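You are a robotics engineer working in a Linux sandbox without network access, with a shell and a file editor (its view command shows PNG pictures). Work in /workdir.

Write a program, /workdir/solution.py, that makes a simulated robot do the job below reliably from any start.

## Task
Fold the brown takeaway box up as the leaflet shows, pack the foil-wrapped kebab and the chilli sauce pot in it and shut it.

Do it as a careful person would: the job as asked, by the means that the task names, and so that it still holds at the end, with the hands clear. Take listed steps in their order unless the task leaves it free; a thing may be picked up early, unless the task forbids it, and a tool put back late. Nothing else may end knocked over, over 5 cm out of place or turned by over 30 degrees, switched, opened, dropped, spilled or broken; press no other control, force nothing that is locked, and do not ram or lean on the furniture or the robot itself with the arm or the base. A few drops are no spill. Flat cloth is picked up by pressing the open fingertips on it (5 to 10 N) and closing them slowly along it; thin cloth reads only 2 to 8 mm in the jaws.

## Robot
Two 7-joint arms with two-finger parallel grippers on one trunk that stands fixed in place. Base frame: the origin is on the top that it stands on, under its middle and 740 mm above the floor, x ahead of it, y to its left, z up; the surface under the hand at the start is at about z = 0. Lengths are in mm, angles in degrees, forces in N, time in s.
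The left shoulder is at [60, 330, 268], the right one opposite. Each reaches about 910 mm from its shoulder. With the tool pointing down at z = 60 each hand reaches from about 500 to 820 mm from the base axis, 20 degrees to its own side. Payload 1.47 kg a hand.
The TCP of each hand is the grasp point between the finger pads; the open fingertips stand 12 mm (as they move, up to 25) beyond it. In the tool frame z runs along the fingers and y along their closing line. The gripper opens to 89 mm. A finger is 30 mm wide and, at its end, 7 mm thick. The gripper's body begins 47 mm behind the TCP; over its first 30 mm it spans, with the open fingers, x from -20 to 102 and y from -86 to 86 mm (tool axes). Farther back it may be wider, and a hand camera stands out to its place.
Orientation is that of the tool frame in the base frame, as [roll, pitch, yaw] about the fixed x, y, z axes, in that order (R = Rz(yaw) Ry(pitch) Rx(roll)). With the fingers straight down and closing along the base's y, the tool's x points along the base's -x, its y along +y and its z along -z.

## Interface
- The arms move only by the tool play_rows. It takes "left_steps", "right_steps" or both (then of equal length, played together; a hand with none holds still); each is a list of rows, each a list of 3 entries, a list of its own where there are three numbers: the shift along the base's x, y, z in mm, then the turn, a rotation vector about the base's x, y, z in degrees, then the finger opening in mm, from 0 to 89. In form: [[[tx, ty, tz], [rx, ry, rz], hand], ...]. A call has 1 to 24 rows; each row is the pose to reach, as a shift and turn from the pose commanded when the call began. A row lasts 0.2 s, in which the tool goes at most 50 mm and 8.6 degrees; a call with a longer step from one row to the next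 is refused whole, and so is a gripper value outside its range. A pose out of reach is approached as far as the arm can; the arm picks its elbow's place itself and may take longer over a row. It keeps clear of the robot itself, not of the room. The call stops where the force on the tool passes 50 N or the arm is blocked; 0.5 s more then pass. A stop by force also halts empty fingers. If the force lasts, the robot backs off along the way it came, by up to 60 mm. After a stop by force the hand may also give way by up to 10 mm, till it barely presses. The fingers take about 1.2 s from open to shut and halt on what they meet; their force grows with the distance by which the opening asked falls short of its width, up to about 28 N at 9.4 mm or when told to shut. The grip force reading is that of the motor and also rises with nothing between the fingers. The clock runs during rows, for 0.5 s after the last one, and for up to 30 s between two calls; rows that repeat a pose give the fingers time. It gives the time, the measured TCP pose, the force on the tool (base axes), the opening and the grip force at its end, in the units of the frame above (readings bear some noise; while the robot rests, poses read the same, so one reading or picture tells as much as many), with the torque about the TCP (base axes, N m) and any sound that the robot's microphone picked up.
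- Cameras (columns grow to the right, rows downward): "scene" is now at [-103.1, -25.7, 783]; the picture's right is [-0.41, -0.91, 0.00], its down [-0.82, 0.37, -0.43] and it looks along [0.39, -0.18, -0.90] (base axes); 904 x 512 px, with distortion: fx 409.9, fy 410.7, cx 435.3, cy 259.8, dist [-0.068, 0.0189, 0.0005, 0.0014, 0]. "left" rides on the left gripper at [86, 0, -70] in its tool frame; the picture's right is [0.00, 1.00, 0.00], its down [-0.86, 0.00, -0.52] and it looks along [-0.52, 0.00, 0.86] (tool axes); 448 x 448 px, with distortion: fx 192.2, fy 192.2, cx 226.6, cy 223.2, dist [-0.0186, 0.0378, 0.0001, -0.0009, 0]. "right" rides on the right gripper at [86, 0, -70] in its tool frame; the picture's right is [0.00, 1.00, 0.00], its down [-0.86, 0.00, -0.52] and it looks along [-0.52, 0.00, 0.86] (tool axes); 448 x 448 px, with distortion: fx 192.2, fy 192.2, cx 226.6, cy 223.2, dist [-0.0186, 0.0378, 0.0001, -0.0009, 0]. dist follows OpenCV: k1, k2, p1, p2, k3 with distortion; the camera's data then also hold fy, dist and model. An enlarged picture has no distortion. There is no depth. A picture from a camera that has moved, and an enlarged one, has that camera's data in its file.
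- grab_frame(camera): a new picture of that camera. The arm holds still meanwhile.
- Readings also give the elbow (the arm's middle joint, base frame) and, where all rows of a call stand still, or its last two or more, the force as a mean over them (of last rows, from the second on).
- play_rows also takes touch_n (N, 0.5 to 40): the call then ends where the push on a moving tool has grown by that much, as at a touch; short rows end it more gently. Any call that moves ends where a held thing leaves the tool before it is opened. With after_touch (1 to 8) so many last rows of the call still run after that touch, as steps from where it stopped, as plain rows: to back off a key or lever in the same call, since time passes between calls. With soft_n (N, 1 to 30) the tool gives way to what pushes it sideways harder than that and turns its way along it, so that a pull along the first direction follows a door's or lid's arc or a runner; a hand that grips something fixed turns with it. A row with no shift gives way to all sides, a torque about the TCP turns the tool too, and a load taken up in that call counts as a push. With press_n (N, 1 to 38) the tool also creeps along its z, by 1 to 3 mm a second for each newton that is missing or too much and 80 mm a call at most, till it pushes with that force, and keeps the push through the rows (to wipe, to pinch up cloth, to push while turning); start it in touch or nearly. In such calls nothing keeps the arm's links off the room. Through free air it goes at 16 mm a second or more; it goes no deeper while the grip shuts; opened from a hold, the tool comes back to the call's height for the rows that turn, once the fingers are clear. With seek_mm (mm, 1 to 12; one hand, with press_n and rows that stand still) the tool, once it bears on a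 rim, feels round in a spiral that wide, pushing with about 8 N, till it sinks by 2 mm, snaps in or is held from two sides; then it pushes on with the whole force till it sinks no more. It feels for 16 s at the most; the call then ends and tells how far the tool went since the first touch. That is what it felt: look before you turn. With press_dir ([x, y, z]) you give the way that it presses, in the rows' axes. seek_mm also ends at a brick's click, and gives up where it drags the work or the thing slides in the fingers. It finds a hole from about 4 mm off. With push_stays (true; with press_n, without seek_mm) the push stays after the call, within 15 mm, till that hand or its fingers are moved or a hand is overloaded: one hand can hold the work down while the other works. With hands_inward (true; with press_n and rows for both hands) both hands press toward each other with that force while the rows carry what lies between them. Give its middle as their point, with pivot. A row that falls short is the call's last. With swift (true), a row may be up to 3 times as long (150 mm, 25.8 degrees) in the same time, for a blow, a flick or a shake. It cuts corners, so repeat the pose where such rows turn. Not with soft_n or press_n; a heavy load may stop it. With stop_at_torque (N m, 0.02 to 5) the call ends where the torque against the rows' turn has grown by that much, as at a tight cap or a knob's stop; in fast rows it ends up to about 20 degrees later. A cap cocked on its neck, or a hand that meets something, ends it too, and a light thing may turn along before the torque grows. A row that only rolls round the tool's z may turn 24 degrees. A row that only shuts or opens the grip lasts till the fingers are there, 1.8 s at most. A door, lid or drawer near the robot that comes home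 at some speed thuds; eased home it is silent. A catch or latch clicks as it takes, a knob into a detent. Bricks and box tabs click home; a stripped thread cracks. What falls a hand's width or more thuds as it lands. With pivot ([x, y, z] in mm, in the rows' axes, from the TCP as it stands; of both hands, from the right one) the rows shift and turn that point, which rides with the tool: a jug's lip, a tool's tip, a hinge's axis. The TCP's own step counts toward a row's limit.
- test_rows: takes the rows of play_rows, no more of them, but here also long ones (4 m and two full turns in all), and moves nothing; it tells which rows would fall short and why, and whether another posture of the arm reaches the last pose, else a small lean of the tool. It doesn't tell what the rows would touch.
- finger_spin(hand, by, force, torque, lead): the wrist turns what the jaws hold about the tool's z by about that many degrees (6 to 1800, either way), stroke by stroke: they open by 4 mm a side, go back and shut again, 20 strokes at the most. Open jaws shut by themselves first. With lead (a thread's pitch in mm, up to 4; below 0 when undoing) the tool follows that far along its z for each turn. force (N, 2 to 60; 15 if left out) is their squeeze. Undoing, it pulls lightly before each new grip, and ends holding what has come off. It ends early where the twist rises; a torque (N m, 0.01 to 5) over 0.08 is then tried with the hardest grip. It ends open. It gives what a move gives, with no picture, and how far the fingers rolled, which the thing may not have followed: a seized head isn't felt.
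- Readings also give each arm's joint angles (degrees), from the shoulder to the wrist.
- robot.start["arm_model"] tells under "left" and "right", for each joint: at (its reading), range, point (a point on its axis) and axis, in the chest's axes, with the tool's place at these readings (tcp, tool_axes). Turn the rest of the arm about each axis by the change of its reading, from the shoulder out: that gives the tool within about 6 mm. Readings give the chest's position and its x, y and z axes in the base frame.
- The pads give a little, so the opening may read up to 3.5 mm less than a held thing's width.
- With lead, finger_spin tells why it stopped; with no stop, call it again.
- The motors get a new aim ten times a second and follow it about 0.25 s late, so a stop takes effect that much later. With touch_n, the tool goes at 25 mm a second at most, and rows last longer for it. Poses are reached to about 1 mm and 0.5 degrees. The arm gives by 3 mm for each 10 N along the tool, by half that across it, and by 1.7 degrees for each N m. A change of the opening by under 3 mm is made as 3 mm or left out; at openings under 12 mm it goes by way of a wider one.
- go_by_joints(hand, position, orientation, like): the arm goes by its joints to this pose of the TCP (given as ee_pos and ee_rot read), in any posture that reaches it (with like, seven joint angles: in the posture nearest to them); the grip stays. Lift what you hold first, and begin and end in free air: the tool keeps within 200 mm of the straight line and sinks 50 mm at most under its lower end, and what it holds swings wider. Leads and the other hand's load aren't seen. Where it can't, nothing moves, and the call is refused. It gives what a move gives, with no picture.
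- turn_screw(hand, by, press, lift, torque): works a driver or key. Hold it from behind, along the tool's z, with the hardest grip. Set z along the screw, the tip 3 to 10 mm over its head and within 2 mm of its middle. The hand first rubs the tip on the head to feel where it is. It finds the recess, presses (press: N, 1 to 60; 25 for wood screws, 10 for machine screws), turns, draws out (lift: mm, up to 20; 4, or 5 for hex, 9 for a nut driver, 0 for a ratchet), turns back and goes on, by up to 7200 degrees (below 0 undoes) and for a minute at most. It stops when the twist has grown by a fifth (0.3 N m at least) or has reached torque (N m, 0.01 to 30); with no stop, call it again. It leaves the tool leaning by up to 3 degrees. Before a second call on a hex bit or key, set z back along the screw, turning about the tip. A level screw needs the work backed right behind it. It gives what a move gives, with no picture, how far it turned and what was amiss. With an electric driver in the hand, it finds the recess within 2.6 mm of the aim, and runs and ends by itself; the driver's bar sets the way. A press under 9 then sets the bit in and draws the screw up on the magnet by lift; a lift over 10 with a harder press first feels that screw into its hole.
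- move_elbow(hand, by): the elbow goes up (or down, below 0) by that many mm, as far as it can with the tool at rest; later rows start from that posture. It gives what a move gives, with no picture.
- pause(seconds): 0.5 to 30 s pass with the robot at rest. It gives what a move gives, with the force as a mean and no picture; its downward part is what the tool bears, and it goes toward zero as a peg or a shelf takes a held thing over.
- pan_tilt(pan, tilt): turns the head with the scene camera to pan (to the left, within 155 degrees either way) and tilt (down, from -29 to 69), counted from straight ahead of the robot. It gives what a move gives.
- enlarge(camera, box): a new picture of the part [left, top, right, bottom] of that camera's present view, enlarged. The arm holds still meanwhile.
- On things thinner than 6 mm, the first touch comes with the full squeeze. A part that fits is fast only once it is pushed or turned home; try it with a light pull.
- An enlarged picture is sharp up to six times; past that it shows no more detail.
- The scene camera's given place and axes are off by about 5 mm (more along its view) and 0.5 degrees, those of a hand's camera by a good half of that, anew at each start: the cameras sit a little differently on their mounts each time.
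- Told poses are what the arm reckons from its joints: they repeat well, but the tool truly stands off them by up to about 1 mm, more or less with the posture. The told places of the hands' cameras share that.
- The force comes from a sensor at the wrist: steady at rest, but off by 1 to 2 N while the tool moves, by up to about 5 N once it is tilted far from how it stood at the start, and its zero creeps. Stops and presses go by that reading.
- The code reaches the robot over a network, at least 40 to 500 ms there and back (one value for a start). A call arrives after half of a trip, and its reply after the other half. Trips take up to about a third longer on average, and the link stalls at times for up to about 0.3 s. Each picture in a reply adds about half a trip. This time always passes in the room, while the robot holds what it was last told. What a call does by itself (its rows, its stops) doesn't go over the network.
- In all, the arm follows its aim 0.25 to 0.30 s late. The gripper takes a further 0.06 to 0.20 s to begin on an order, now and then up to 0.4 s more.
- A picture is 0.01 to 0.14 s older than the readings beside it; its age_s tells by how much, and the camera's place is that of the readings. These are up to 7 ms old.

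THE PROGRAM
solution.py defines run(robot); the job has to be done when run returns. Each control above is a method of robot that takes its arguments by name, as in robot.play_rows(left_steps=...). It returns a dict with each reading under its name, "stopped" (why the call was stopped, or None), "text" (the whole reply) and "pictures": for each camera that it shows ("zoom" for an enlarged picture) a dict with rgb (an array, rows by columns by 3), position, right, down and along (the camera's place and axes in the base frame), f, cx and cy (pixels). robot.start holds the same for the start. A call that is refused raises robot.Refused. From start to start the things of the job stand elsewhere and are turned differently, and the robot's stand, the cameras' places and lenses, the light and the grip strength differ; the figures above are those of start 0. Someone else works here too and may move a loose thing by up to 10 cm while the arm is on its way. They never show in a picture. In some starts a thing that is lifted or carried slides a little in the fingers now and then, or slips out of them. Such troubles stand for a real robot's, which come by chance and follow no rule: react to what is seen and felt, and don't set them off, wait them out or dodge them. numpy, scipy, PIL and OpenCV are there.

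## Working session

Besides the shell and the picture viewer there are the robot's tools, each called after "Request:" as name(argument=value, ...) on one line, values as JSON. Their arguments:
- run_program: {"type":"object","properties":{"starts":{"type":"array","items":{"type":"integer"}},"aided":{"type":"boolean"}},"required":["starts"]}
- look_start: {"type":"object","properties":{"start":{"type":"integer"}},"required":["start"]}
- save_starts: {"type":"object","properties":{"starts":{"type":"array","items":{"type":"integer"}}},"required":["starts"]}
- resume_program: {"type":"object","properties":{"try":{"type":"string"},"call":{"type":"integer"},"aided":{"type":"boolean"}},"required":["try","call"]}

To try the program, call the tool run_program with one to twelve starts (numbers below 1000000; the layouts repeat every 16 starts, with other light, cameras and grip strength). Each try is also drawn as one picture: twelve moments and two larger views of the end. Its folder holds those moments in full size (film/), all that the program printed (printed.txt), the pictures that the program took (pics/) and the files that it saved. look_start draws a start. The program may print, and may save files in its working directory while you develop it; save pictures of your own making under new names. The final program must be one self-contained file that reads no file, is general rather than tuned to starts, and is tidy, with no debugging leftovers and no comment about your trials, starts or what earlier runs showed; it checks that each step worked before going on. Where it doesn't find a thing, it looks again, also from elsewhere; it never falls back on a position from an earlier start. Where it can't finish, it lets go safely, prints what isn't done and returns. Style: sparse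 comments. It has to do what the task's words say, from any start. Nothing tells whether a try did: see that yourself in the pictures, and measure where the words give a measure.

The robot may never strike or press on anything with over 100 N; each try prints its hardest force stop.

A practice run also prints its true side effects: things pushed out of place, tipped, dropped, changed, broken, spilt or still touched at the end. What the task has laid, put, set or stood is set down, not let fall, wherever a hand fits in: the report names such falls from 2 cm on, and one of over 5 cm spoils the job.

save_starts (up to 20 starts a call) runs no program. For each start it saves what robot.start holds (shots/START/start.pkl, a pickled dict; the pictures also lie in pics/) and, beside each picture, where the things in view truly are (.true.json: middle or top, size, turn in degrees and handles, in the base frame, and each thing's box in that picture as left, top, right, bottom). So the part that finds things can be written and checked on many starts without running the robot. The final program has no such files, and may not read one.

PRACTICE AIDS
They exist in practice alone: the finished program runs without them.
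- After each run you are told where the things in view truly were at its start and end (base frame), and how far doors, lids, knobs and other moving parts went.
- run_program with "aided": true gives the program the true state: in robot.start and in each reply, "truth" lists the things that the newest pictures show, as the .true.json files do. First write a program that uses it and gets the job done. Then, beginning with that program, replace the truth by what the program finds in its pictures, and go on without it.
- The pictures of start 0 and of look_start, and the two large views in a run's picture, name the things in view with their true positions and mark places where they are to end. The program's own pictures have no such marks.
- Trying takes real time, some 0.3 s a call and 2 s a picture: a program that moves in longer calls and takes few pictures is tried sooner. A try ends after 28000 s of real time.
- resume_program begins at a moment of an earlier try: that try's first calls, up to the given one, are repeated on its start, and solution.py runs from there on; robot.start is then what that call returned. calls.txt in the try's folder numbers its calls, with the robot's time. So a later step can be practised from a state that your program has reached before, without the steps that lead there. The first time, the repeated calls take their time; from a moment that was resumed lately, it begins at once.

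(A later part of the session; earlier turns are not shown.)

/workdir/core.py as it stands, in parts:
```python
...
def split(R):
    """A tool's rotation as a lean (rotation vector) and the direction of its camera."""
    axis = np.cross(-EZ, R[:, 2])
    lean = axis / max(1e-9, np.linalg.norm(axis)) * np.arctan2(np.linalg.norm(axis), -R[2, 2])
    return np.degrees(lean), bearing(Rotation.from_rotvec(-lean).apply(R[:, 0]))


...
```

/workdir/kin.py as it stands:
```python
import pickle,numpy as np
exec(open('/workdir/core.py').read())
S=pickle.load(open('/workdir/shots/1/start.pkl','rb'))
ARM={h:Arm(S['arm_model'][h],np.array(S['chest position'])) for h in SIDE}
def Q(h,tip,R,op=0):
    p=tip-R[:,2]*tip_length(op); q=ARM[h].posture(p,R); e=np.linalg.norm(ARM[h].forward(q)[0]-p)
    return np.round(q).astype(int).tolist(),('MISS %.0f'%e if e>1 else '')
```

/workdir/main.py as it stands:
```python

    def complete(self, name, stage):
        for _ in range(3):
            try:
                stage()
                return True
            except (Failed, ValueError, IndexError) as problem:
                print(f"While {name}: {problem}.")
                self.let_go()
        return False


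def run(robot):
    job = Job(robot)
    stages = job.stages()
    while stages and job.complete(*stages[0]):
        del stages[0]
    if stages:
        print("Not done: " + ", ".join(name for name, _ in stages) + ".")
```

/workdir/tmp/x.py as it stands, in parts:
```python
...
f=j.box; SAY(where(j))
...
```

Request:
resume_program(try="071_start44", call=220, aided=true)

```text
start 44: the program ran to its end; ended at 793 s after 187 calls; force stops 0; side effects: none; picture: runs/088_start44/film.png
truly, at the start (base frame, mm): brown takeaway box middle [203.0, -92.0, 1.0], turned 62.0 degrees; foil-wrapped kebab middle [189.0, -533.0, 15.0], turned 73.0 degrees; brown takeaway box inside top [200.0, -90.0, 2.0], turned 62.0 degrees; chilli sauce pot middle [164.0, 214.0, 14.0], turned -69.0 degrees; brown takeaway box right front ear middle [345.0, -24.0, 1.0], turned to -0.0 degrees (shut 90.0, open 0.0); brown takeaway box right outer wall middle [266.0, 23.0, 1.0], turned to 0.0 degrees (shut 90.0, open 0.0); brown takeaway box right wall top middle [281.0, 52.0, 1.0], turned to 0.0 degrees (shut 90.0, open 0.0); brown takeaway box right inner wall middle [296.0, 80.0, 1.0], turned to 0.0 degrees (shut 90.0, open 0.0); brown takeaway box front wall middle [285.0, -136.0, 1.0], turned to 0.0 degrees (shut 90.0, open 0.0); tea strainer middle [15.0, -965.0, 22.0], turned 90.0 degrees; garlic sauce pot middle [285.0, 190.0, 14.0], turned 90.0 degrees; brown takeaway box right back ear middle [183.0, 63.0, 1.0], turned to 0.0 degrees (shut 90.0, open 0.0); green teapot middle [125.0, -1040.0, 32.0], turned 100.0 degrees; brown takeaway box back wall middle [121.0, -48.0, 1.0], turned to -0.0 degrees (shut 90.0, open 0.0); brown takeaway box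 left front ear middle [224.0, -247.0, 1.0], turned to -0.0 degrees (shut 90.0, open 0.0); samovar leaflet middle [-194.0, -1010.0, 133.0], turned 90.0 degrees
truly, at the end (base frame, mm): brown takeaway box middle [303.0, -173.0, 1.0], turned -90.0 degrees; foil-wrapped kebab middle [286.0, -172.0, 17.0], turned 90.0 degrees; brown takeaway box inside top [307.0, -173.0, 2.0], turned -90.0 degrees; chilli sauce pot middle [336.0, -173.0, 16.0], turned 94.0 degrees; brown takeaway box tuck flap middle [374.0, -173.0, 213.0], turned to 0.7 degrees (shut 90.0, open 0.0); brown takeaway box right lid wing middle [371.0, -288.0, 126.0], turned to 1.2 degrees (shut 90.0, open 0.0); brown takeaway box lid middle [371.0, -173.0, 123.0], turned to -1.5 degrees (shut 90.0, open 0.0); brown takeaway box right wall top middle [304.0, -272.0, 61.0], turned to 87.5 degrees (shut 90.0, open 0.0); brown takeaway box right outer wall middle [304.0, -274.0, 31.0], turned to 89.6 degrees (shut 90.0, open 0.0); brown takeaway box right inner wall middle [304.0, -269.0, 32.0], turned to 91.8 degrees (shut 90.0, open 0.0); brown takeaway box back wall middle [367.0, -173.0, 31.0], turned to 89.0 degrees (shut 90.0, open 0.0); brown takeaway box left lid wing middle [370.0, -57.0, 126.0], turned to 0.7 degrees (shut 90.0, open 0.0); garlic sauce pot middle [285.0, 190.0, 14.0], turned 90.0 degrees; brown takeaway box front wall middle [240.0, -173.0, 31.0], turned to 90.0 degrees (shut 90.0, open 0.0); brown takeaway box left wall top middle [303.0, -74.0, 61.0], turned to 88.8 degrees (shut 90.0, open 0.0); brown takeaway box left inner wall middle [303.0, -77.0, 32.0], turned to 90.5 degrees (shut 90.0, open 0.0)
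truly, parts that move: brown takeaway box right front ear turns from 90 (shut) to 0 (open) degrees: -0 at the start, -24.5 to 150.4 on the way, 89.6 at the end; brown takeaway box right outer wall turns from 90 (shut) to 0 (open) degrees: 0 at the start, 0 to 90.4 on the way, 89.6 at the end; brown takeaway box right wall top turns from 90 (shut) to 0 (open) degrees: 0 at the start, 0 to 103.2 on the way, 87.5 at the end; brown takeaway box right inner wall turns from 90 (shut) to 0 (open) degrees: 0 at the start, 0 to 105.8 on the way, 91.8 at the end; brown takeaway box front wall turns from 90 (shut) to 0 (open) degrees: 0 at the start, 0 to 150.8 on the way, 90 at the end; brown takeaway box right back ear turns from 90 (shut) to 0 (open) degrees: 0 at the start, -27.6 to 153.4 on the way, 89.6 at the end; brown takeaway box back wall turns from 90 (shut) to 0 (open) degrees: -0 at the start, -1.2 to 152.5 on the way, 89 at the end; brown takeaway box left front ear turns from 90 (shut) to 0 (open) degrees: -0 at the start, -24.5 to 150.9 on the way, 89.6 at the end
box 300 -27 -180 f[18, 1, 17] y-90 t0 c[136, -241, 14] y111 t0
put #246 box 300 -28 -180 f[18, 1, 17] y-90 t0 c[23, -125, 22] y-174 t80
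The chilli sauce pot slipped from the fingers.
 bring #299 tilt80 box 301 -111 -179 f[18, 0, 17] y-90 t0 c[55, -142, 22] y-104 t80
 bring #352 tilt80 box 303 -173 -180 f[18, -1, 17] y-90 t0 c[16, 282, 22] y122 t80
 bring #377 tilt80 box 303 -173 -180 f[18, -1, 17] y-90 t0 c[12, 296, 14] y154 t0
 bring #403 tilt0 box 303 -173 -180 f[17, -1, 17] y-90 t0 c[-33, 0, 16] y-86 t0
== 10 #406 t791 box 303 -173 -180 f[17, -1, 17] y-90 t0 c[-33, 0, 16] y-86 t0
```

```bash
cd /workdir && mkdir -p bak13 && cp core.py vision.py steps.py job.py main.py dev.py bak13/ && sed -n '/    def pack(self/,/    def fold_wing/p' job.py | tail -24; ./mk.py final && awk 'length>120{print FNR}' solution.py; wc -l solution.py; python3 -m pyflakes solution.py 2>&1 | head; grep -n "open(\|pickle\|truth\|print(" solution.py; OMP_NUM_THREADS=1 timeout 500 python3 dry.py 0,13 2>&1 | tail -5 | cut -c1-200
```

```text
                ways.append([(corner, first), (corner, R), (corner + EZ * (high - low), R)])
            return [way + [(f.at(load.x, 0, high), R), (f.at(load.x, 0, load.z + CARD), R)] for way in ways]

        site = self.home
        for _ in range(12):
            inside = self.in_box(self.settle(site)[0], load)
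            if load is self.pot and (load.fell or load.tilt):
                if not inside:
                    self.find(self.all_round(), [load])
                _, load.tilt, lid = pot_pose(self.eyes.enlarge([load.at + EZ * 20]), load.at)
            if inside and (load.lies_well(self.box) and not load.fell or load.regrips > 1):
                return
            load.regrips += inside
            x, y, _ = self.box.local(load.at)
            if not inside and abs(x) < 110 and HALF_Y < abs(y) < 180:
                # No hand fits in between the thing and the lid's wing.
                site = Frame(*self.box.at(0, y - np.sign(y) * 205, 0)[:2], 180)
            elif load.tilt and load.rightings < 6:
                self.right_pot(lid)
            else:
                self.bring(load, onward)
        raise Failed(f"the {load.name} is not in the box")

    def fold_wing(self, hand):
1771 solution.py
python3.13: No module named pyflakes
1210:                print(f"While letting go: {problem}.")
1436:            print(f"The {load.name} slipped from the fingers.")
1760:                print(f"While {name}: {problem}.")
1771:        print("Not done: " + ", ".join(name for name, _ in stages) + ".")
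         ~~^^
  File "<string>", line 461, in raise_front
  File "<string>", line 412, in make_room
  File "<string>", line 424, in parking
AttributeError: 'DJ' object has no attribute 'cells'
```

```bash
cd /workdir && grep -n "plans" dry.py | cut -c1-260
```

```text
46:        p=P(); p.points=grid(-40,s.edge-4,-740,740,2.5); y=p.points[...,1]; p.pale=p.card=(y>(-750 if A else -450-o))&(y<(450 if A else 750-o)); s.plans=[p]
```

```bash
cd /workdir && sed -i 's/s.plans=\[p\]/s.cells,s.table=p.points,p.pale/' dry.py && OMP_NUM_THREADS=1 timeout 500 python3 dry.py 0,13 2>&1 | tail -5 | cut -c1-200; python3 - <<'E'
import ast,builtins
src=open('/workdir/solution.py').read(); t=ast.parse(src)
names={n.id for n in ast.walk(t) if isinstance(n,ast.Name) and isinstance(n.ctx,ast.Load)}
attrs={n.attr for n in ast.walk(t) if isinstance(n,ast.Attribute)}
defs={n.name for n in ast.walk(t) if isinstance(n,(ast.FunctionDef,ast.ClassDef))}
stores={n.id for n in ast.walk(t) if isinstance(n,ast.Name) and isinstance(n.ctx,ast.Store)}|{a.arg for n in ast.walk(t) if isinstance(n,ast.arguments) for a in n.args+n.kwonlyargs+[x for x in(n.vararg,n.kwarg) if x]}|{(a.asname or a.name) for n in ast.walk(t) if isinstance(n,(ast.Import,ast.ImportFrom)) for a in n.names}|{n.name for n in ast.walk(t) if isinstance(n,ast.ExceptHandler)}
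print('undefined',names-defs-stores-set(dir(builtins))); print('unused',defs-names-attrs)
E
tail -3 solution.py
```

```text
      1 line_up l | J4min 33
      1 bring l | J4min 39
      1 raise_front r | elbow 91, robot -5
      10 bring l | elbow 77
      10 retire l | elbow 71
undefined set()
unused {'__init__', 'run'}
        del stages[0]
    if stages:
        print("Not done: " + ", ".join(name for name, _ in stages) + ".")
```

Request:
run_program(starts=[65,72,77,80,68,75], aided=false)

```text
start 65: the program ran to its end; ended at 756 s after 338 calls; force stops 0; side effects: none; picture: runs/089_start65/film.png
truly, at the start (base frame, mm): brown takeaway box middle [207.0, 136.0, 1.0], turned 91.0 degrees; foil-wrapped kebab middle [280.0, -190.0, 15.0], turned 116.0 degrees; brown takeaway box inside top [203.0, 136.0, 2.0], turned 91.0 degrees; chilli sauce pot middle [213.0, 473.0, 14.0], turned -95.0 degrees; pickle pot middle [85.0, 490.0, 14.0], turned 90.0 degrees; brown takeaway box left front ear middle [302.0, 12.0, 1.0], turned to -0.0 degrees (shut 90.0, open 0.0); brown takeaway box front wall middle [300.0, 139.0, 1.0], turned to 0.0 degrees (shut 90.0, open 0.0); brown takeaway box left outer wall middle [210.0, 6.0, 1.0], turned to 0.0 degrees (shut 90.0, open 0.0); brown takeaway box left wall top middle [211.0, -27.0, 1.0], turned to 0.0 degrees (shut 90.0, open 0.0); brown takeaway box left inner wall middle [212.0, -59.0, 1.0], turned to 0.0 degrees (shut 90.0, open 0.0); garlic sauce pot middle [285.0, 490.0, 14.0], turned 90.0 degrees; brown takeaway box right front ear middle [295.0, 266.0, 1.0], turned to -0.0 degrees (shut 90.0, open 0.0)
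truly, at the end (base frame, mm): brown takeaway box middle [298.0, 3.0, 1.0], turned -91.0 degrees; garlic sauce pot middle [285.0, 490.0, 14.0], turned 90.0 degrees; brown takeaway box right wall top middle [297.0, -96.0, 61.0], turned to 87.6 degrees (shut 90.0, open 0.0); brown takeaway box left wall top middle [299.0, 101.0, 61.0], turned to 87.9 degrees (shut 90.0, open 0.0); brown takeaway box right outer wall middle [297.0, -98.0, 31.0], turned to 89.6 degrees (shut 90.0, open 0.0); brown takeaway box left outer wall middle [299.0, 104.0, 31.0], turned to 89.6 degrees (shut 90.0, open 0.0); brown takeaway box right lid wing middle [296.0, -89.0, 36.0], turned to 92.5 degrees (shut 90.0, open 0.0); brown takeaway box right inner wall middle [297.0, -93.0, 32.0], turned to 91.7 degrees (shut 90.0, open 0.0); brown takeaway box left lid wing middle [297.0, 94.0, 36.0], turned to 93.0 degrees (shut 90.0, open 0.0); brown takeaway box left inner wall middle [299.0, 98.0, 32.0], turned to 91.4 degrees (shut 90.0, open 0.0); brown takeaway box right front ear middle [262.0, -96.0, 30.0], turned to 89.6 degrees (shut 90.0, open 0.0); brown takeaway box left front ear middle [264.0, 101.0, 30.0], turned to 89.6 degrees (shut 90.0, open 0.0); brown takeaway box lid middle [298.0, 3.0, 59.0], turned to 90.9 degrees (shut 90.0, open 0.0); pickle pot middle [85.0, 490.0, 14.0], turned 90.0 degrees; brown takeaway box back wall middle [361.0, 2.0, 31.0], turned to 91.0 degrees (shut 90.0, open 0.0)
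truly, parts that move: brown takeaway box left front ear turns from 90 (shut) to 0 (open) degrees: -0 at the start, -23.7 to 152.3 on the way, 89.6 at the end; brown takeaway box front wall turns from 90 (shut) to 0 (open) degrees: 0 at the start, 0 to 150.5 on the way, 89.4 at the end; brown takeaway box left outer wall turns from 90 (shut) to 0 (open) degrees: 0 at the start, 0 to 90.4 on the way, 89.6 at the end; brown takeaway box left wall top turns from 90 (shut) to 0 (open) degrees: 0 at the start, 0 to 103.3 on the way, 87.9 at the end; brown takeaway box left inner wall turns from 90 (shut) to 0 (open) degrees: 0 at the start, 0 to 105.5 on the way, 91.4 at the end; brown takeaway box right front ear turns from 90 (shut) to 0 (open) degrees: -0 at the start, -23.7 to 152.6 on the way, 89.6 at the end; brown takeaway box right inner wall turns from 90 (shut) to 0 (open) degrees: 0 at the start, 0 to 105 on the way, 91.7 at the end; brown takeaway box right wall top turns from 90 (shut) to 0 (open) degrees: 0 at the start, -0.2 to 100.3 on the way, 87.6 at the end

start 72: the program ran to its end; ended at 773 s after 339 calls; force stops 0; side effects: none; picture: runs/089_start72/film.png
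truly, at the start (base frame, mm): brown takeaway box middle [217.0, -112.0, 1.0], turned 58.0 degrees; foil-wrapped kebab middle [285.0, -443.0, 15.0], turned 137.0 degrees; brown takeaway box inside top [213.0, -110.0, 2.0], turned 58.0 degrees; chilli sauce pot middle [171.0, 158.0, 14.0], turned -98.0 degrees; brown takeaway box right front ear middle [362.0, -53.0, 1.0], turned to -0.0 degrees (shut 90.0, open 0.0); brown takeaway box right wall top middle [303.0, 26.0, 1.0], turned to 0.0 degrees (shut 90.0, open 0.0); brown takeaway box right outer wall middle [286.0, -1.0, 1.0], turned to 0.0 degrees (shut 90.0, open 0.0); brown takeaway box right inner wall middle [320.0, 53.0, 1.0], turned to 0.0 degrees (shut 90.0, open 0.0); brown takeaway box front wall middle [296.0, -161.0, 1.0], turned to 0.0 degrees (shut 90.0, open 0.0); brown takeaway box right back ear middle [206.0, 44.0, 1.0], turned to 0.0 degrees (shut 90.0, open 0.0); garlic sauce pot middle [285.0, 190.0, 14.0], turned 90.0 degrees; tea strainer middle [15.0, -965.0, 22.0], turned 90.0 degrees; brown takeaway box back wall middle [137.0, -63.0, 1.0], turned to -0.0 degrees (shut 90.0, open 0.0); brown takeaway box left front ear middle [228.0, -268.0, 1.0], turned to -0.0 degrees (shut 90.0, open 0.0); brown takeaway box right lid wing middle [118.0, 85.0, 1.0], turned to 0.0 degrees (shut 90.0, open 0.0); green teapot middle [125.0, -1040.0, 32.0], turned 100.0 degrees
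truly, at the end (base frame, mm): garlic sauce pot middle [285.0, 190.0, 14.0], turned 90.0 degrees; brown takeaway box right wall top middle [299.0, -125.0, 61.0], turned to 88.5 degrees (shut 90.0, open 0.0); brown takeaway box right outer wall middle [299.0, -127.0, 31.0], turned to 89.6 degrees (shut 90.0, open 0.0); brown takeaway box right lid wing middle [297.0, -118.0, 36.0], turned to 93.2 degrees (shut 90.0, open 0.0); brown takeaway box right inner wall middle [299.0, -122.0, 32.0], turned to 90.8 degrees (shut 90.0, open 0.0); brown takeaway box left wall top middle [298.0, 72.0, 61.0], turned to 87.7 degrees (shut 90.0, open 0.0); brown takeaway box right front ear middle [263.0, -125.0, 30.0], turned to 89.6 degrees (shut 90.0, open 0.0); brown takeaway box left outer wall middle [298.0, 75.0, 31.0], turned to 89.6 degrees (shut 90.0, open 0.0); brown takeaway box left inner wall middle [298.0, 69.0, 32.0], turned to 91.6 degrees (shut 90.0, open 0.0); brown takeaway box left lid wing middle [297.0, 65.0, 36.0], turned to 93.8 degrees (shut 90.0, open 0.0); brown takeaway box left front ear middle [263.0, 72.0, 30.0], turned to 89.6 degrees (shut 90.0, open 0.0); brown takeaway box lid middle [299.0, -26.0, 59.0], turned to 90.9 degrees (shut 90.0, open 0.0); brown takeaway box back wall middle [361.0, -26.0, 31.0], turned to 91.0 degrees (shut 90.0, open 0.0); pickle pot middle [85.0, 190.0, 14.0], turned 90.0 degrees
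truly, parts that move: brown takeaway box right front ear turns from 90 (shut) to 0 (open) degrees: -0 at the start, -21.6 to 150.8 on the way, 89.6 at the end; brown takeaway box right wall top turns from 90 (shut) to 0 (open) degrees: 0 at the start, 0 to 103.3 on the way, 88.5 at the end; brown takeaway box right outer wall turns from 90 (shut) to 0 (open) degrees: 0 at the start, 0 to 90.4 on the way, 89.6 at the end; brown takeaway box right inner wall turns from 90 (shut) to 0 (open) degrees: 0 at the start, 0 to 102.2 on the way, 90.8 at the end; brown takeaway box front wall turns from 90 (shut) to 0 (open) degrees: 0 at the start, 0 to 149.8 on the way, 89.4 at the end; brown takeaway box right back ear turns from 90 (shut) to 0 (open) degrees: 0 at the start, -27.6 to 152.5 on the way, 89.6 at the end; brown takeaway box back wall turns from 90 (shut) to 0 (open) degrees: -0 at the start, -1.1 to 151.9 on the way, 91 at the end; brown takeaway box left front ear turns from 90 (shut) to 0 (open) degrees: -0 at the start, -21.6 to 150.6 on the way, 89.6 at the end

start 77: the program ran to its end; ended at 919 s after 344 calls; force stops 0; side effects: none; picture: runs/089_start77/film.png
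truly, at the start (base frame, mm): brown takeaway box middle [159.0, 113.0, 1.0], turned 81.0 degrees; foil-wrapped kebab middle [184.0, -204.0, 15.0], turned 149.0 degrees; brown takeaway box inside top [155.0, 114.0, 2.0], turned 81.0 degrees; chilli sauce pot middle [178.0, 561.0, 14.0], turned -80.0 degrees; pickle pot middle [35.0, 440.0, 14.0], turned 90.0 degrees; garlic sauce pot middle [235.0, 440.0, 14.0], turned 90.0 degrees; brown takeaway box front wall middle [251.0, 98.0, 1.0], turned to 0.0 degrees (shut 90.0, open 0.0); brown takeaway box left front ear middle [230.0, -26.0, 1.0], turned to -0.0 degrees (shut 90.0, open 0.0); brown takeaway box right front ear middle [270.0, 224.0, 1.0], turned to -0.0 degrees (shut 90.0, open 0.0)
truly, at the end (base frame, mm): garlic sauce pot middle [235.0, 440.0, 14.0], turned 90.0 degrees; brown takeaway box right wall top middle [280.0, -96.0, 61.0], turned to 87.5 degrees (shut 90.0, open 0.0); brown takeaway box left wall top middle [282.0, 102.0, 61.0], turned to 88.0 degrees (shut 90.0, open 0.0); brown takeaway box right outer wall middle [280.0, -98.0, 31.0], turned to 89.6 degrees (shut 90.0, open 0.0); brown takeaway box left outer wall middle [282.0, 104.0, 31.0], turned to 89.6 degrees (shut 90.0, open 0.0); brown takeaway box right lid wing middle [279.0, -89.0, 36.0], turned to 92.4 degrees (shut 90.0, open 0.0); brown takeaway box right inner wall middle [280.0, -93.0, 32.0], turned to 91.8 degrees (shut 90.0, open 0.0); brown takeaway box left lid wing middle [280.0, 94.0, 36.0], turned to 93.9 degrees (shut 90.0, open 0.0); brown takeaway box left inner wall middle [282.0, 99.0, 32.0], turned to 91.3 degrees (shut 90.0, open 0.0); brown takeaway box right front ear middle [244.0, -95.0, 30.0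], turned to 89.6 degrees (shut 90.0, open 0.0); brown takeaway box left front ear middle [246.0, 102.0, 30.0], turned to 89.6 degrees (shut 90.0, open 0.0); brown takeaway box lid middle [281.0, 3.0, 59.0], turned to 91.0 degrees (shut 90.0, open 0.0)
truly, parts that move: brown takeaway box front wall turns from 90 (shut) to 0 (open) degrees: 0 at the start, 0 to 149.6 on the way, 89.4 at the end; brown takeaway box left front ear turns from 90 (shut) to 0 (open) degrees: -0 at the start, -21.2 to 149.8 on the way, 89.6 at the end; brown takeaway box right front ear turns from 90 (shut) to 0 (open) degrees: -0 at the start, -21.2 to 151.1 on the way, 89.6 at the end; brown takeaway box right inner wall turns from 90 (shut) to 0 (open) degrees: 0 at the start, 0 to 105.4 on the way, 91.8 at the end; brown takeaway box right wall top turns from 90 (shut) to 0 (open) degrees: 0 at the start, -0.2 to 103.5 on the way, 87.5 at the end; brown takeaway box right outer wall turns from 90 (shut) to 0 (open) degrees: 0 at the start, -0.5 to 90.4 on the way, 89.6 at the end; brown takeaway box right back ear turns from 90 (shut) to 0 (open) degrees: 0 at the start, -23.8 to 152.3 on the way, 89.6 at the end; brown takeaway box left inner wall turns from 90 (shut) to 0 (open) degrees: 0 at the start, 0 to 105.3 on the way, 91.3 at the end

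start 80: the program ran to its end; ended at 807 s after 339 calls; force stops 0; side effects: none; picture: runs/089_start80/film.png
truly, at the start (base frame, mm): brown takeaway box middle [226.0, -112.0, 1.0], turned 112.0 degrees; foil-wrapped kebab middle [216.0, -458.0, 15.0], turned -158.0 degrees; brown takeaway box inside top [222.0, -114.0, 2.0], turned 112.0 degrees; chilli sauce pot middle [33.0, 112.0, 14.0], turned 53.0 degrees; brown takeaway box front wall middle [313.0, -78.0, 1.0], turned to 0.0 degrees (shut 90.0, open 0.0); brown takeaway box left front ear middle [358.0, -196.0, 1.0], turned to -0.0 degrees (shut 90.0, open 0.0); tea strainer middle [15.0, -965.0, 22.0], turned 90.0 degrees; brown takeaway box right front ear middle [265.0, 39.0, 1.0], turned to -0.0 degrees (shut 90.0, open 0.0); garlic sauce pot middle [285.0, 190.0, 14.0], turned 90.0 degrees; green teapot middle [125.0, -1040.0, 32.0], turned 100.0 degrees; brown takeaway box left outer wall middle [274.0, -234.0, 1.0], turned to 0.0 degrees (shut 90.0, open 0.0); brown takeaway box left wall top middle [286.0, -264.0, 1.0], turned to 0.0 degrees (shut 90.0, open 0.0); brown takeaway box right outer wall middle [178.0, 10.0, 1.0], turned to 0.0 degrees (shut 90.0, open 0.0); samovar leaflet middle [-194.0, -1010.0, 133.0], turned 90.0 degrees; brown takeaway box left inner wall middle [298.0, -294.0, 1.0], turned to 0.0 degrees (shut 90.0, open 0.0); brown takeaway box right wall top middle [166.0, 40.0, 1.0], turned to 0.0 degrees (shut 90.0, open 0.0)
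truly, at the end (base frame, mm): brown takeaway box middle [296.0, -26.0, 1.0], turned -89.0 degrees; foil-wrapped kebab middle [280.0, -24.0, 17.0], turned -89.0 degrees; brown takeaway box inside top [300.0, -26.0, 2.0], turned -89.0 degrees; chilli sauce pot middle [331.0, -23.0, 16.0], turned -156.0 degrees; brown takeaway box right lid wing middle [347.0, -116.0, 128.0], turned to 93.0 degrees (shut 90.0, open 0.0); brown takeaway box tuck flap middle [368.0, -24.0, 210.0], turned to 26.1 degrees (shut 90.0, open 0.0); brown takeaway box left lid wing middle [344.0, 66.0, 128.0], turned to 94.4 degrees (shut 90.0, open 0.0); brown takeaway box right wall top middle [298.0, -124.0, 61.0], turned to 88.3 degrees (shut 90.0, open 0.0); garlic sauce pot middle [285.0, 190.0, 14.0], turned 90.0 degrees; brown takeaway box right outer wall middle [299.0, -127.0, 31.0], turned to 89.6 degrees (shut 90.0, open 0.0); brown takeaway box right inner wall middle [298.0, -121.0, 32.0], turned to 91.0 degrees (shut 90.0, open 0.0); brown takeaway box lid middle [368.0, -24.0, 123.0], turned to -9.2 degrees (shut 90.0, open 0.0); brown takeaway box left wall top middle [294.0, 73.0, 61.0], turned to 88.4 degrees (shut 90.0, open 0.0); brown takeaway box left outer wall middle [294.0, 75.0, 31.0], turned to 89.6 degrees (shut 90.0, open 0.0); brown takeaway box left inner wall middle [294.0, 70.0, 32.0], turned to 90.9 degrees (shut 90.0, open 0.0); brown takeaway box left front ear middle [259.0, 72.0, 30.0], turned to 89.6 degrees (shut 90.0, open 0.0)
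truly, parts that move: brown takeaway box front wall turns from 90 (shut) to 0 (open) degrees: 0 at the start, 0 to 150.4 on the way, 89.7 at the end; brown takeaway box left front ear turns from 90 (shut) to 0 (open) degrees: -0 at the start, -23.4 to 151.2 on the way, 89.6 at the end; brown takeaway box right front ear turns from 90 (shut) to 0 (open) degrees: -0 at the start, -23.4 to 152.8 on the way, 89.6 at the end; brown takeaway box left outer wall turns from 90 (shut) to 0 (open) degrees: 0 at the start, -2 to 90.4 on the way, 89.6 at the end; brown takeaway box left wall top turns from 90 (shut) to 0 (open) degrees: 0 at the start, -0.3 to 103.4 on the way, 88.4 at the end; brown takeaway box right outer wall turns from 90 (shut) to 0 (open) degrees: 0 at the start, 0 to 90.4 on the way, 89.6 at the end; brown takeaway box left inner wall turns from 90 (shut) to 0 (open) degrees: 0 at the start, 0 to 105.1 on the way, 90.9 at the end; brown takeaway box right wall top turns from 90 (shut) to 0 (open) degrees: 0 at the start, 0 to 103.3 on the way, 88.3 at the end
While folding the tuck flap: the tuck flap did not stay folded.
While folding the tuck flap: the fingers missed the tuck flap.
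While folding the tuck flap: the fingers missed the tuck flap.
Not done: folding the tuck flap, shutting the lid.

start 68: the program ran to its end; ended at 925 s after 433 calls; force stops 0; side effects: none; picture: runs/089_start68/film.png
truly, at the start (base frame, mm): brown takeaway box middle [233.0, 170.0, 1.0], turned 65.0 degrees; foil-wrapped kebab middle [200.0, -164.0, 15.0], turned 83.0 degrees; brown takeaway box inside top [229.0, 171.0, 2.0], turned 65.0 degrees; chilli sauce pot middle [187.0, 456.0, 14.0], turned 82.0 degrees; brown takeaway box front wall middle [317.0, 130.0, 1.0], turned to 0.0 degrees (shut 90.0, open 0.0); brown takeaway box right front ear middle [370.0, 246.0, 1.0], turned to -0.0 degrees (shut 90.0, open 0.0); pickle pot middle [85.0, 490.0, 14.0], turned 90.0 degrees; brown takeaway box left front ear middle [263.0, 16.0, 1.0], turned to -0.0 degrees (shut 90.0, open 0.0); brown takeaway box right outer wall middle [288.0, 288.0, 1.0], turned to 0.0 degrees (shut 90.0, open 0.0); brown takeaway box left outer wall middle [177.0, 51.0, 1.0], turned to 0.0 degrees (shut 90.0, open 0.0); brown takeaway box right wall top middle [302.0, 318.0, 1.0], turned to 0.0 degrees (shut 90.0, open 0.0); garlic sauce pot middle [285.0, 490.0, 14.0], turned 90.0 degrees; brown takeaway box left wall top middle [164.0, 22.0, 1.0], turned to 0.0 degrees (shut 90.0, open 0.0); brown takeaway box right inner wall middle [315.0, 347.0, 1.0], turned to 0.0 degrees (shut 90.0, open 0.0); brown takeaway box left inner wall middle [150.0, -7.0, 1.0], turned to 0.0 degrees (shut 90.0, open 0.0); brown takeaway box right lid wing middle [111.0, 354.0, 1.0], turned to 0.0 degrees (shut 90.0, open 0.0)
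truly, at the end (base frame, mm): brown takeaway box middle [294.0, 2.0, 1.0], turned -91.0 degrees; garlic sauce pot middle [285.0, 490.0, 14.0], turned 90.0 degrees; brown takeaway box right wall top middle [292.0, -97.0, 61.0], turned to 88.8 degrees (shut 90.0, open 0.0); brown takeaway box left wall top middle [296.0, 100.0, 61.0], turned to 87.6 degrees (shut 90.0, open 0.0); brown takeaway box right outer wall middle [292.0, -99.0, 31.0], turned to 89.6 degrees (shut 90.0, open 0.0); brown takeaway box right lid wing middle [291.0, -90.0, 36.0], turned to 92.0 degrees (shut 90.0, open 0.0); brown takeaway box left outer wall middle [296.0, 103.0, 31.0], turned to 89.6 degrees (shut 90.0, open 0.0); brown takeaway box right inner wall middle [293.0, -94.0, 32.0], turned to 90.5 degrees (shut 90.0, open 0.0); brown takeaway box left inner wall middle [296.0, 98.0, 32.0], turned to 91.7 degrees (shut 90.0, open 0.0); brown takeaway box left lid wing middle [295.0, 93.0, 36.0], turned to 94.1 degrees (shut 90.0, open 0.0); brown takeaway box right front ear middle [257.0, -96.0, 30.0], turned to 89.6 degrees (shut 90.0, open 0.0); brown takeaway box left front ear middle [261.0, 101.0, 30.0], turned to 89.6 degrees (shut 90.0, open 0.0); brown takeaway box lid middle [295.0, 2.0, 59.0], turned to 90.9 degrees (shut 90.0, open 0.0); pickle pot middle [85.0, 490.0, 14.0], turned 90.0 degrees; brown takeaway box back wall middle [357.0, 1.0, 31.0], turned to 91.0 degrees (shut 90.0, open 0.0)
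truly, parts that move: brown takeaway box front wall turns from 90 (shut) to 0 (open) degrees: 0 at the start, 0 to 150.9 on the way, 89.4 at the end; brown takeaway box right front ear turns from 90 (shut) to 0 (open) degrees: -0 at the start, -24.9 to 150.5 on the way, 89.6 at the end; brown takeaway box left front ear turns from 90 (shut) to 0 (open) degrees: -0 at the start, -24.9 to 151.8 on the way, 89.6 at the end; brown takeaway box right outer wall turns from 90 (shut) to 0 (open) degrees: 0 at the start, -1.7 to 90.4 on the way, 89.6 at the end; brown takeaway box left outer wall turns from 90 (shut) to 0 (open) degrees: 0 at the start, -0.1 to 90.4 on the way, 89.6 at the end; brown takeaway box right wall top turns from 90 (shut) to 0 (open) degrees: 0 at the start, -0.2 to 100.5 on the way, 88.8 at the end; brown takeaway box left wall top turns from 90 (shut) to 0 (open) degrees: 0 at the start, 0 to 103.1 on the way, 87.6 at the end; brown takeaway box right inner wall turns from 90 (shut) to 0 (open) degrees: 0 at the start, 0 to 105.8 on the way, 90.5 at the end
While lifting the front wall: the fingers missed the front wall.
The kebab slipped from the fingers.
The chilli sauce pot slipped from the fingers.

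start 75: the program ran to its end; ended at 903 s after 341 calls; force stops 0; side effects: none; picture: runs/089_start75/film.png
truly, at the start (base frame, mm): brown takeaway box middle [236.0, 120.0, 1.0], turned 86.0 degrees; foil-wrapped kebab middle [113.0, -177.0, 15.0], turned 54.0 degrees; brown takeaway box inside top [232.0, 121.0, 2.0], turned 86.0 degrees; chilli sauce pot middle [222.0, 621.0, 14.0], turned -136.0 degrees; brown takeaway box front wall middle [329.0, 113.0, 1.0], turned to 0.0 degrees (shut 90.0, open 0.0); brown takeaway box left front ear middle [318.0, -13.0, 1.0], turned to -0.0 degrees (shut 90.0, open 0.0); brown takeaway box left outer wall middle [226.0, -10.0, 1.0], turned to 0.0 degrees (shut 90.0, open 0.0); brown takeaway box left wall top middle [223.0, -42.0, 1.0], turned to 0.0 degrees (shut 90.0, open 0.0); brown takeaway box right front ear middle [337.0, 240.0, 1.0], turned to -0.0 degrees (shut 90.0, open 0.0); brown takeaway box left inner wall middle [221.0, -74.0, 1.0], turned to 0.0 degrees (shut 90.0, open 0.0); pickle pot middle [85.0, 490.0, 14.0], turned 90.0 degrees; brown takeaway box right outer wall middle [246.0, 251.0, 1.0], turned to 0.0 degrees (shut 90.0, open 0.0); brown takeaway box back wall middle [143.0, 128.0, 1.0], turned to -0.0 degrees (shut 90.0, open 0.0); brown takeaway box left back ear middle [134.0, 1.0, 1.0], turned to 0.0 degrees (shut 90.0, open 0.0); brown takeaway box right wall top middle [249.0, 283.0, 1.0], turned to 0.0 degrees (shut 90.0, open 0.0); brown takeaway box right inner wall middle [251.0, 315.0, 1.0], turned to 0.0 degrees (shut 90.0, open 0.0)
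truly, at the end (base frame, mm): brown takeaway box middle [294.0, 0.0, 1.0], turned -91.0 degrees; garlic sauce pot middle [285.0, 490.0, 14.0], turned 90.0 degrees; brown takeaway box right wall top middle [292.0, -99.0, 61.0], turned to 87.3 degrees (shut 90.0, open 0.0); brown takeaway box left wall top middle [295.0, 99.0, 61.0], turned to 88.4 degrees (shut 90.0, open 0.0); brown takeaway box right outer wall middle [292.0, -101.0, 31.0], turned to 89.6 degrees (shut 90.0, open 0.0); brown takeaway box right lid wing middle [291.0, -91.0, 36.0], turned to 92.9 degrees (shut 90.0, open 0.0); brown takeaway box right inner wall middle [292.0, -96.0, 32.0], turned to 92.0 degrees (shut 90.0, open 0.0); brown takeaway box left outer wall middle [295.0, 101.0, 31.0], turned to 89.6 degrees (shut 90.0, open 0.0); brown takeaway box left lid wing middle [294.0, 91.0, 36.0], turned to 93.8 degrees (shut 90.0, open 0.0); brown takeaway box left inner wall middle [295.0, 96.0, 32.0], turned to 90.9 degrees (shut 90.0, open 0.0); brown takeaway box right front ear middle [257.0, -98.0, 30.0], turned to 89.6 degrees (shut 90.0, open 0.0); brown takeaway box left front ear middle [260.0, 99.0, 30.0], turned to 89.6 degrees (shut 90.0, open 0.0); brown takeaway box lid middle [294.0, 0.0, 59.0], turned to 90.9 degrees (shut 90.0, open 0.0); pickle pot middle [85.0, 490.0, 14.0], turned 90.0 degrees; brown takeaway box back wall middle [357.0, -1.0, 31.0], turned to 91.0 degrees (shut 90.0, open 0.0)
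truly, parts that move: brown takeaway box front wall turns from 90 (shut) to 0 (open) degrees: 0 at the start, 0 to 150.2 on the way, 89.4 at the end; brown takeaway box left front ear turns from 90 (shut) to 0 (open) degrees: -0 at the start, -22.9 to 153.2 on the way, 89.6 at the end; brown takeaway box left outer wall turns from 90 (shut) to 0 (open) degrees: 0 at the start, 0 to 90.4 on the way, 89.6 at the end; brown takeaway box left wall top turns from 90 (shut) to 0 (open) degrees: 0 at the start, 0 to 101.8 on the way, 88.4 at the end; brown takeaway box right front ear turns from 90 (shut) to 0 (open) degrees: -0 at the start, -22.9 to 155.3 on the way, 89.6 at the end; brown takeaway box left inner wall turns from 90 (shut) to 0 (open) degrees: 0 at the start, 0 to 105.5 on the way, 90.9 at the end; brown takeaway box right outer wall turns from 90 (shut) to 0 (open) degrees: 0 at the start, -2.5 to 90.4 on the way, 89.6 at the end; brown takeaway box back wall turns from 90 (shut) to 0 (open) degrees: -0 at the start, -1.6 to 152.3 on the way, 91 at the end
```

```bash
cd /workdir; cp solution.py tmp/final_089.py; sed -n '/^def take_tuck/,/^def shut_lid/p' steps.py; sed -n '/^def withdraw/,/^$/p' steps.py; tail -52 runs/089_start80/calls.txt | awk '{printf "%s:%d%s ", $1,$2,substr($4,1,4)}'; echo; ls runs/089_start80/pics/*.png | tail -14 | xargs -n1 basename | tr '\n' ' '; ls runs/089_start80/film
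```

```text
def take_tuck(b, f, hand, camera=90):
    t = f.side(hand)
    at = lid_point(f, t * 58, 91, 0, 30)
    b.swing(hand, f.at(-66, t * 200, 280), f.tool(t * camera), 60)
    b.move(hand, (at + EZ * 50,), (at,))
    pinch(b, hand, "tuck flap")


def drop_tuck(b, f, hand):
    b.move(hand, (None, None, 40), (None,), (None,))
    p, R, _ = b.pose(hand)
    free = p - 40 * R[:, 2]
    b.move(hand, (free,), (free + EZ * 25, down(split(R)[1])), (f.at(-66, f.side(hand) * 200, 280),))


def bend_wing(b, f, hand):
    t = f.side(hand)

    def wing(angle):
        return wing_pose(f, t, angle)

    b.swing(hand, f.at(-95, t * 200, 230), wing(-30)[1], 0)
    b.move(hand, (f.at(-105, t * 185, 200),), wing(-30))
    b.move(hand, *map(wing, range(-15, 151, 15)), wing(158), step=10)
    b.call("pause", seconds=12)
    b.move(hand, *map(wing, (135, 110, 75)), (f.at(-30, t * 180, 200),), step=15)


def pin_box(b, f, hand):
    t = f.side(hand)
    b.swing(hand, f.at(5, t * 170, 130), f.tool(t * 90, 0, t * 20), 0)
    hold(b, hand, f.at(35, t * 111, 59), 12, soft_n=2)


def crease_tuck(b, f, hand):
    t = f.side(hand)

    def held(lid, fold):
        return lid_point(f, t * 58, lid, fold, 30), f.tool(-t * 90, 90 - lid + fold)

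    b.move(hand, *[held(91 + 30 * k, 93 * k) for k in np.linspace(0, 1, 13)[1:]], step=10)
    b.call("pause", seconds=12)
    b.move(hand, *[held(121 - 17 * k, 93 - 41 * k) for k in np.linspace(0, 1, 7)[1:]], step=10)


def shut_lid(b, f, hand):
def withdraw(b, aside):
    """Frees both hands from whatever they were doing."""
    for hand in SIDE:
        if b.grips(hand):
            b.move(hand, (None, None, min(89, max(40, b.width(hand) + 12))), (None,), (None,))
    low = {hand: b.pose(hand) for hand in SIDE if b.pose(hand)[0][2] < 230}
    if low:
        b.play({hand: [(tip - 70 * R[:, 2] + aside * EX,)] for hand, (tip, R, _) in low.items()}, step=15)
    for hand in sorted(SIDE, key=lambda h: -b.pose(h)[0][0]):
        if hand in low:
            x, y, _ = b.pose(hand)[0]
            b.move(hand, (np.array([max(x, 260), y, 280]),), step=20)
        rest(b, hand)
288:703go_b 289:706play 290:708play 291:712play 292:724paus 293:726play 294:729play 295:732play 296:734go_b 297:734enla 298:735grab 299:737play 300:740play 301:742go_b 302:743enla 303:743grab 304:743grab 305:746go_b 306:748play 307:750play 308:752play 309:752enla 310:753grab 311:754play 312:757go_b 313:759play 314:762play 315:764play 316:766play 317:767play 318:769go_b 319:772play 320:774go_b 321:775enla 322:775grab 323:776grab 324:778go_b 325:780play 326:782play 327:784play 328:784enla 329:785grab 330:786play 331:789go_b 332:791play 333:794play 334:796play 335:798play 336:799play 337:801go_b 338:804play 339:806go_b 
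330_zoom.png 331_left.png 343_zoom.png 344_left.png 348_zoom.png 349_left.png 350_right.png 355_zoom.png 356_left.png 368_zoom.png 369_left.png 370_right.png 375_zoom.png 376_left.png 00_0s.png
01_19s.png
02_51s.png
03_80s.png
04_115s.png
05_157s.png
06_245s.png
07_307s.png
08_447s.png
09_554s.png
10_735s.png
11_807s.png
```

View /workdir/runs/089_start80/film.png

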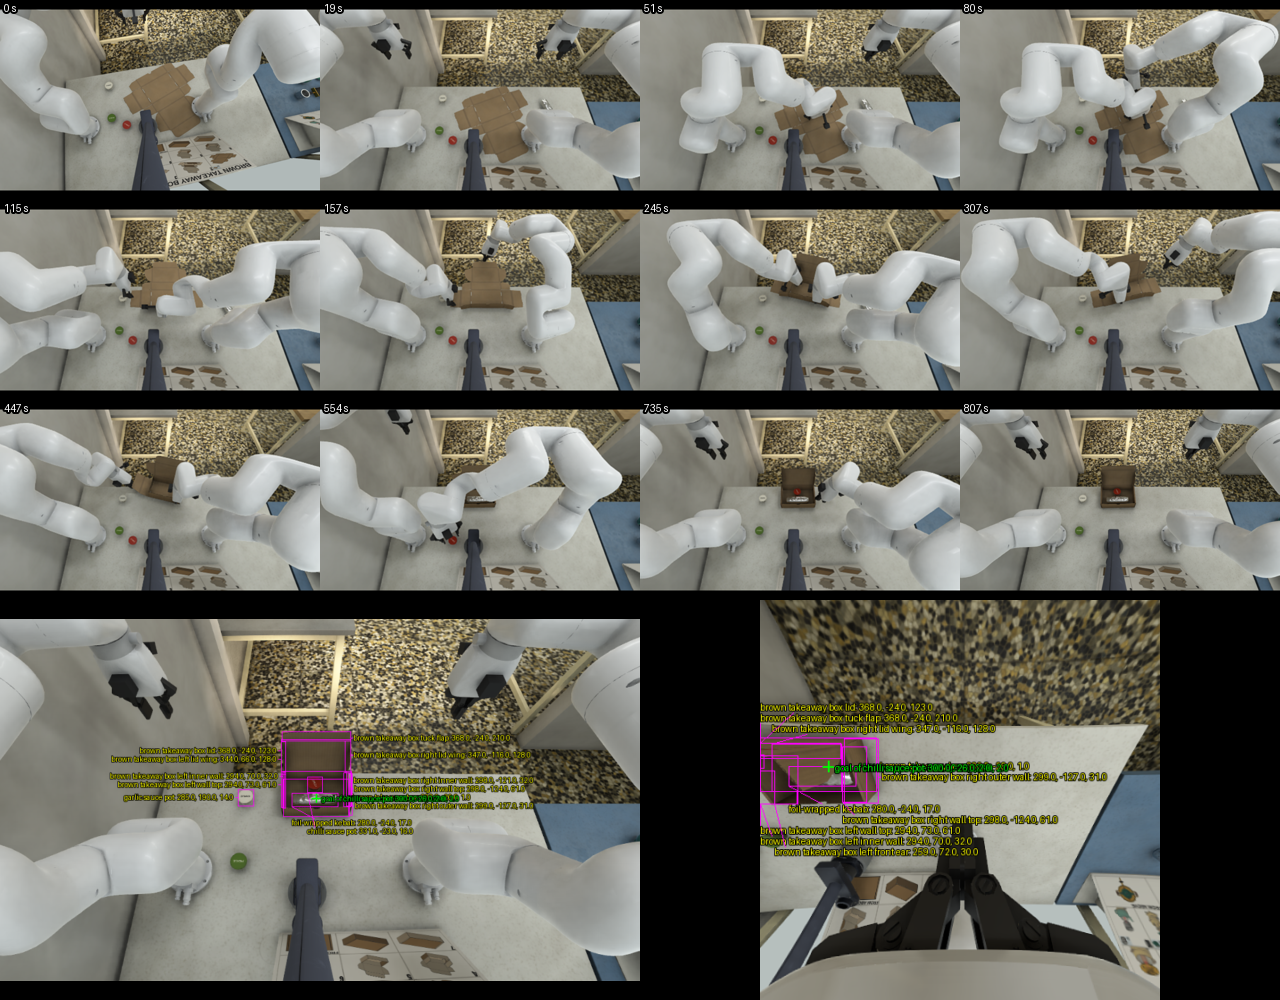

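```bash
cd /workdir && ls runs/089_start72/pics/*.png | tail -8 | xargs -n1 basename | tr '\n' ' '; ls runs/089_start80/pics/*.png | tail -18 | head -5| xargs -n1 basename | tr '\n' ' '; python3 - <<'E'
import cv2,glob,numpy as np
a=sorted(glob.glob('runs/089_start80/pics/*.png')); g=sorted(glob.glob('runs/089_start72/pics/*.png'))
def L(f):
    im=cv2.imread(f)
    if 'zoom' in f: im=im[:,200:704]
    im=cv2.resize(im,(300,300),interpolation=cv2.INTER_AREA); cv2.putText(im,f[14:16]+' '+f.split('/')[-1],(2,14),0,.5,(0,255,255)); return im
fs=[a[-16],a[-14],a[-13],a[-12],g[-7],g[-5],g[-4],a[-4]]
cv2.imwrite('tmp/pp.png',np.vstack([np.hstack([L(f) for f in fs[:4]]),np.hstack([L(f) for f in fs[4:]])]))
E
sed -n '/^def lid_point/,/^def wing_pose/p' steps.py; sed -n '/^def shut_lid/,/^def withdraw/p' steps.py;  sed -n '/^def likeness/,/^$/p' vision.py
```

```text
347_right.png 352_zoom.png 353_left.png 365_zoom.png 366_left.png 384_zoom.png 385_left.png 386_right.png 318_right.png 322_zoom.png 323_left.png 324_right.png 330_zoom.png def lid_point(f, y, lid, fold=0.0, along=0.0):
    """A point of the tuck flap, with the lid raised by so many degrees."""
    x, z = LID * cos(lid) + along * cos(lid - fold), LID * sin(lid) + along * sin(lid - fold)
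    return f.at(x - HALF_X, y, z + WALL + 1)


def take_tuck(b, f, hand, camera=90):
    t = f.side(hand)
    at = lid_point(f, t * 58, 91, 0, 30)
    b.swing(hand, f.at(-66, t * 200, 280), f.tool(t * camera), 60)
    b.move(hand, (at + EZ * 50,), (at,))
    pinch(b, hand, "tuck flap")


def drop_tuck(b, f, hand):
    b.move(hand, (None, None, 40), (None,), (None,))
    p, R, _ = b.pose(hand)
    free = p - 40 * R[:, 2]
    b.move(hand, (free,), (free + EZ * 25, down(split(R)[1])), (f.at(-66, f.side(hand) * 200, 280),))


def bend_wing(b, f, hand):
    t = f.side(hand)

    def wing(angle):
        return wing_pose(f, t, angle)

    b.swing(hand, f.at(-95, t * 200, 230), wing(-30)[1], 0)
    b.move(hand, (f.at(-105, t * 185, 200),), wing(-30))
    b.move(hand, *map(wing, range(-15, 151, 15)), wing(158), step=10)
    b.call("pause", seconds=12)
    b.move(hand, *map(wing, (135, 110, 75)), (f.at(-30, t * 180, 200),), step=15)


def pin_box(b, f, hand):
    t = f.side(hand)
    b.swing(hand, f.at(5, t * 170, 130), f.tool(t * 90, 0, t * 20), 0)
    hold(b, hand, f.at(35, t * 111, 59), 12, soft_n=2)


def crease_tuck(b, f, hand):
    t = f.side(hand)

    def held(lid, fold):
        return lid_point(f, t * 58, lid, fold, 30), f.tool(-t * 90, 90 - lid + fold)

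    b.move(hand, *[held(91 + 30 * k, 93 * k) for k in np.linspace(0, 1, 13)[1:]], step=10)
    b.call("pause", seconds=12)
    b.move(hand, *[held(121 - 17 * k, 93 - 41 * k) for k in np.linspace(0, 1, 7)[1:]], step=10)


def shut_lid(b, f, hand):
    """Leads the lid down with one finger while the other bends the tuck flap in. Gives the lid's height."""
    t = f.side(hand)
    y, R = t * 25, f.tool(t * 90)

    def straddle(lid, depth, front=None):
        rear = (depth * cos(lid) + 1) / sin(lid)
        front = 88 - rear if front is None else front
        return lid_point(f, y, lid) + f.R @ [(front - rear) / 2, 0, -depth], R, front + rear

    def bent(lid, angle, radius):
        return straddle(lid, radius * sin(angle - lid), radius * cos(angle - lid) + 1)

    b.swing(hand, f.at(-66, t * 200, 280), R, 88)
    b.move(hand, (straddle(104, 15)[0] + EZ * 80,), straddle(104, 15), step=20)
    b.move(hand, *[straddle(lid, 15) for lid in range(96, 47, -8)], straddle(38, 9), straddle(28, 6), step=10)
    b.move(hand, straddle(28, 6, 40), (None,), (None,), step=5)
    b.move(hand, bent(34, 62, 43), bent(36, 75, 41), bent(37, 90, 38), bent(37, 102, 35), bent(33, 109, 32), step=6)
    b.move(hand, bent(28, 110, 30), bent(24, 110, 28), bent(20, 108, 25), bent(16, 104, 20), step=4)
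    half = b.opening[hand] / 2
    b.move(hand, *[(f.at(x + half, y, z),) for x, z in ((5, 74), (25, 71), (42, 68))], step=6)
    b.touch(hand, -EZ * 15, 5, 1)
    b.call("pause", seconds=12)
    height = b.tip(hand)[2]
    b.leave(hand, EZ * 60)
    return height


def withdraw(b, aside):
    """Frees both hands from whatever they were doing."""
    for hand in SIDE:
        if b.grips(hand):
            b.move(hand, (None, None, min(89, max(40, b.width(hand) + 12))), (None,), (None,))
    low = {hand: b.pose(hand) for hand in SIDE if b.pose(hand)[0][2] < 230}
    if low:
        b.play({hand: [(tip - 70 * R[:, 2] + aside * EX,)] for hand, (tip, R, _) in low.items()}, step=15)
    for hand in sorted(SIDE, key=lambda h: -b.pose(h)[0][0]):
        if hand in low:
            x, y, _ = b.pose(hand)[0]
            b.move(hand, (np.array([max(x, 260), y, 280]),), step=20)
        rest(b, hand)
def shut_lid(b, f, hand):
    """Leads the lid down with one finger while the other bends the tuck flap in. Gives the lid's height."""
    t = f.side(hand)
    y, R = t * 25, f.tool(t * 90)

    def straddle(lid, depth, front=None):
        rear = (depth * cos(lid) + 1) / sin(lid)
        front = 88 - rear if front is None else front
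        return lid_point(f, y, lid) + f.R @ [(front - rear) / 2, 0, -depth], R, front + rear

    def bent(lid, angle, radius):
        return straddle(lid, radius * sin(angle - lid), radius * cos(angle - lid) + 1)

    b.swing(hand, f.at(-66, t * 200, 280), R, 88)
    b.move(hand, (straddle(104, 15)[0] + EZ * 80,), straddle(104, 15), step=20)
    b.move(hand, *[straddle(lid, 15) for lid in range(96, 47, -8)], straddle(38, 9), straddle(28, 6), step=10)
    b.move(hand, straddle(28, 6, 40), (None,), (None,), step=5)
    b.move(hand, bent(34, 62, 43), bent(36, 75, 41), bent(37, 90, 38), bent(37, 102, 35), bent(33, 109, 32), step=6)
    b.move(hand, bent(28, 110, 30), bent(24, 110, 28), bent(20, 108, 25), bent(16, 104, 20), step=4)
    half = b.opening[hand] / 2
    b.move(hand, *[(f.at(x + half, y, z),) for x, z in ((5, 74), (25, 71), (42, 68))], step=6)
    b.touch(hand, -EZ * 15, 5, 1)
    b.call("pause", seconds=12)
    height = b.tip(hand)[2]
    b.leave(hand, EZ * 60)
    return height


def withdraw(b, aside):
def likeness(views, f, options):
    """How well each set of folds explains where the views show card, in square mm."""
    scores = np.zeros(len(options))
    for view in views:
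        uv = np.stack(np.indices(view.card.shape)[::-1], -1)[::3, ::3]
        seen = view.shows(view.ground(uv).reshape(*uv.shape[:2], 3))
        weight = seen * (2 * view.card[::3, ::3].clip(0, 1) - 1) * (3 / view.pixels_per_mm(f.origin)) ** 2
        scores += [(weight * view.silhouette(f, panels(folds).values())[::3, ::3]).sum() for folds in options]
    return scores
```

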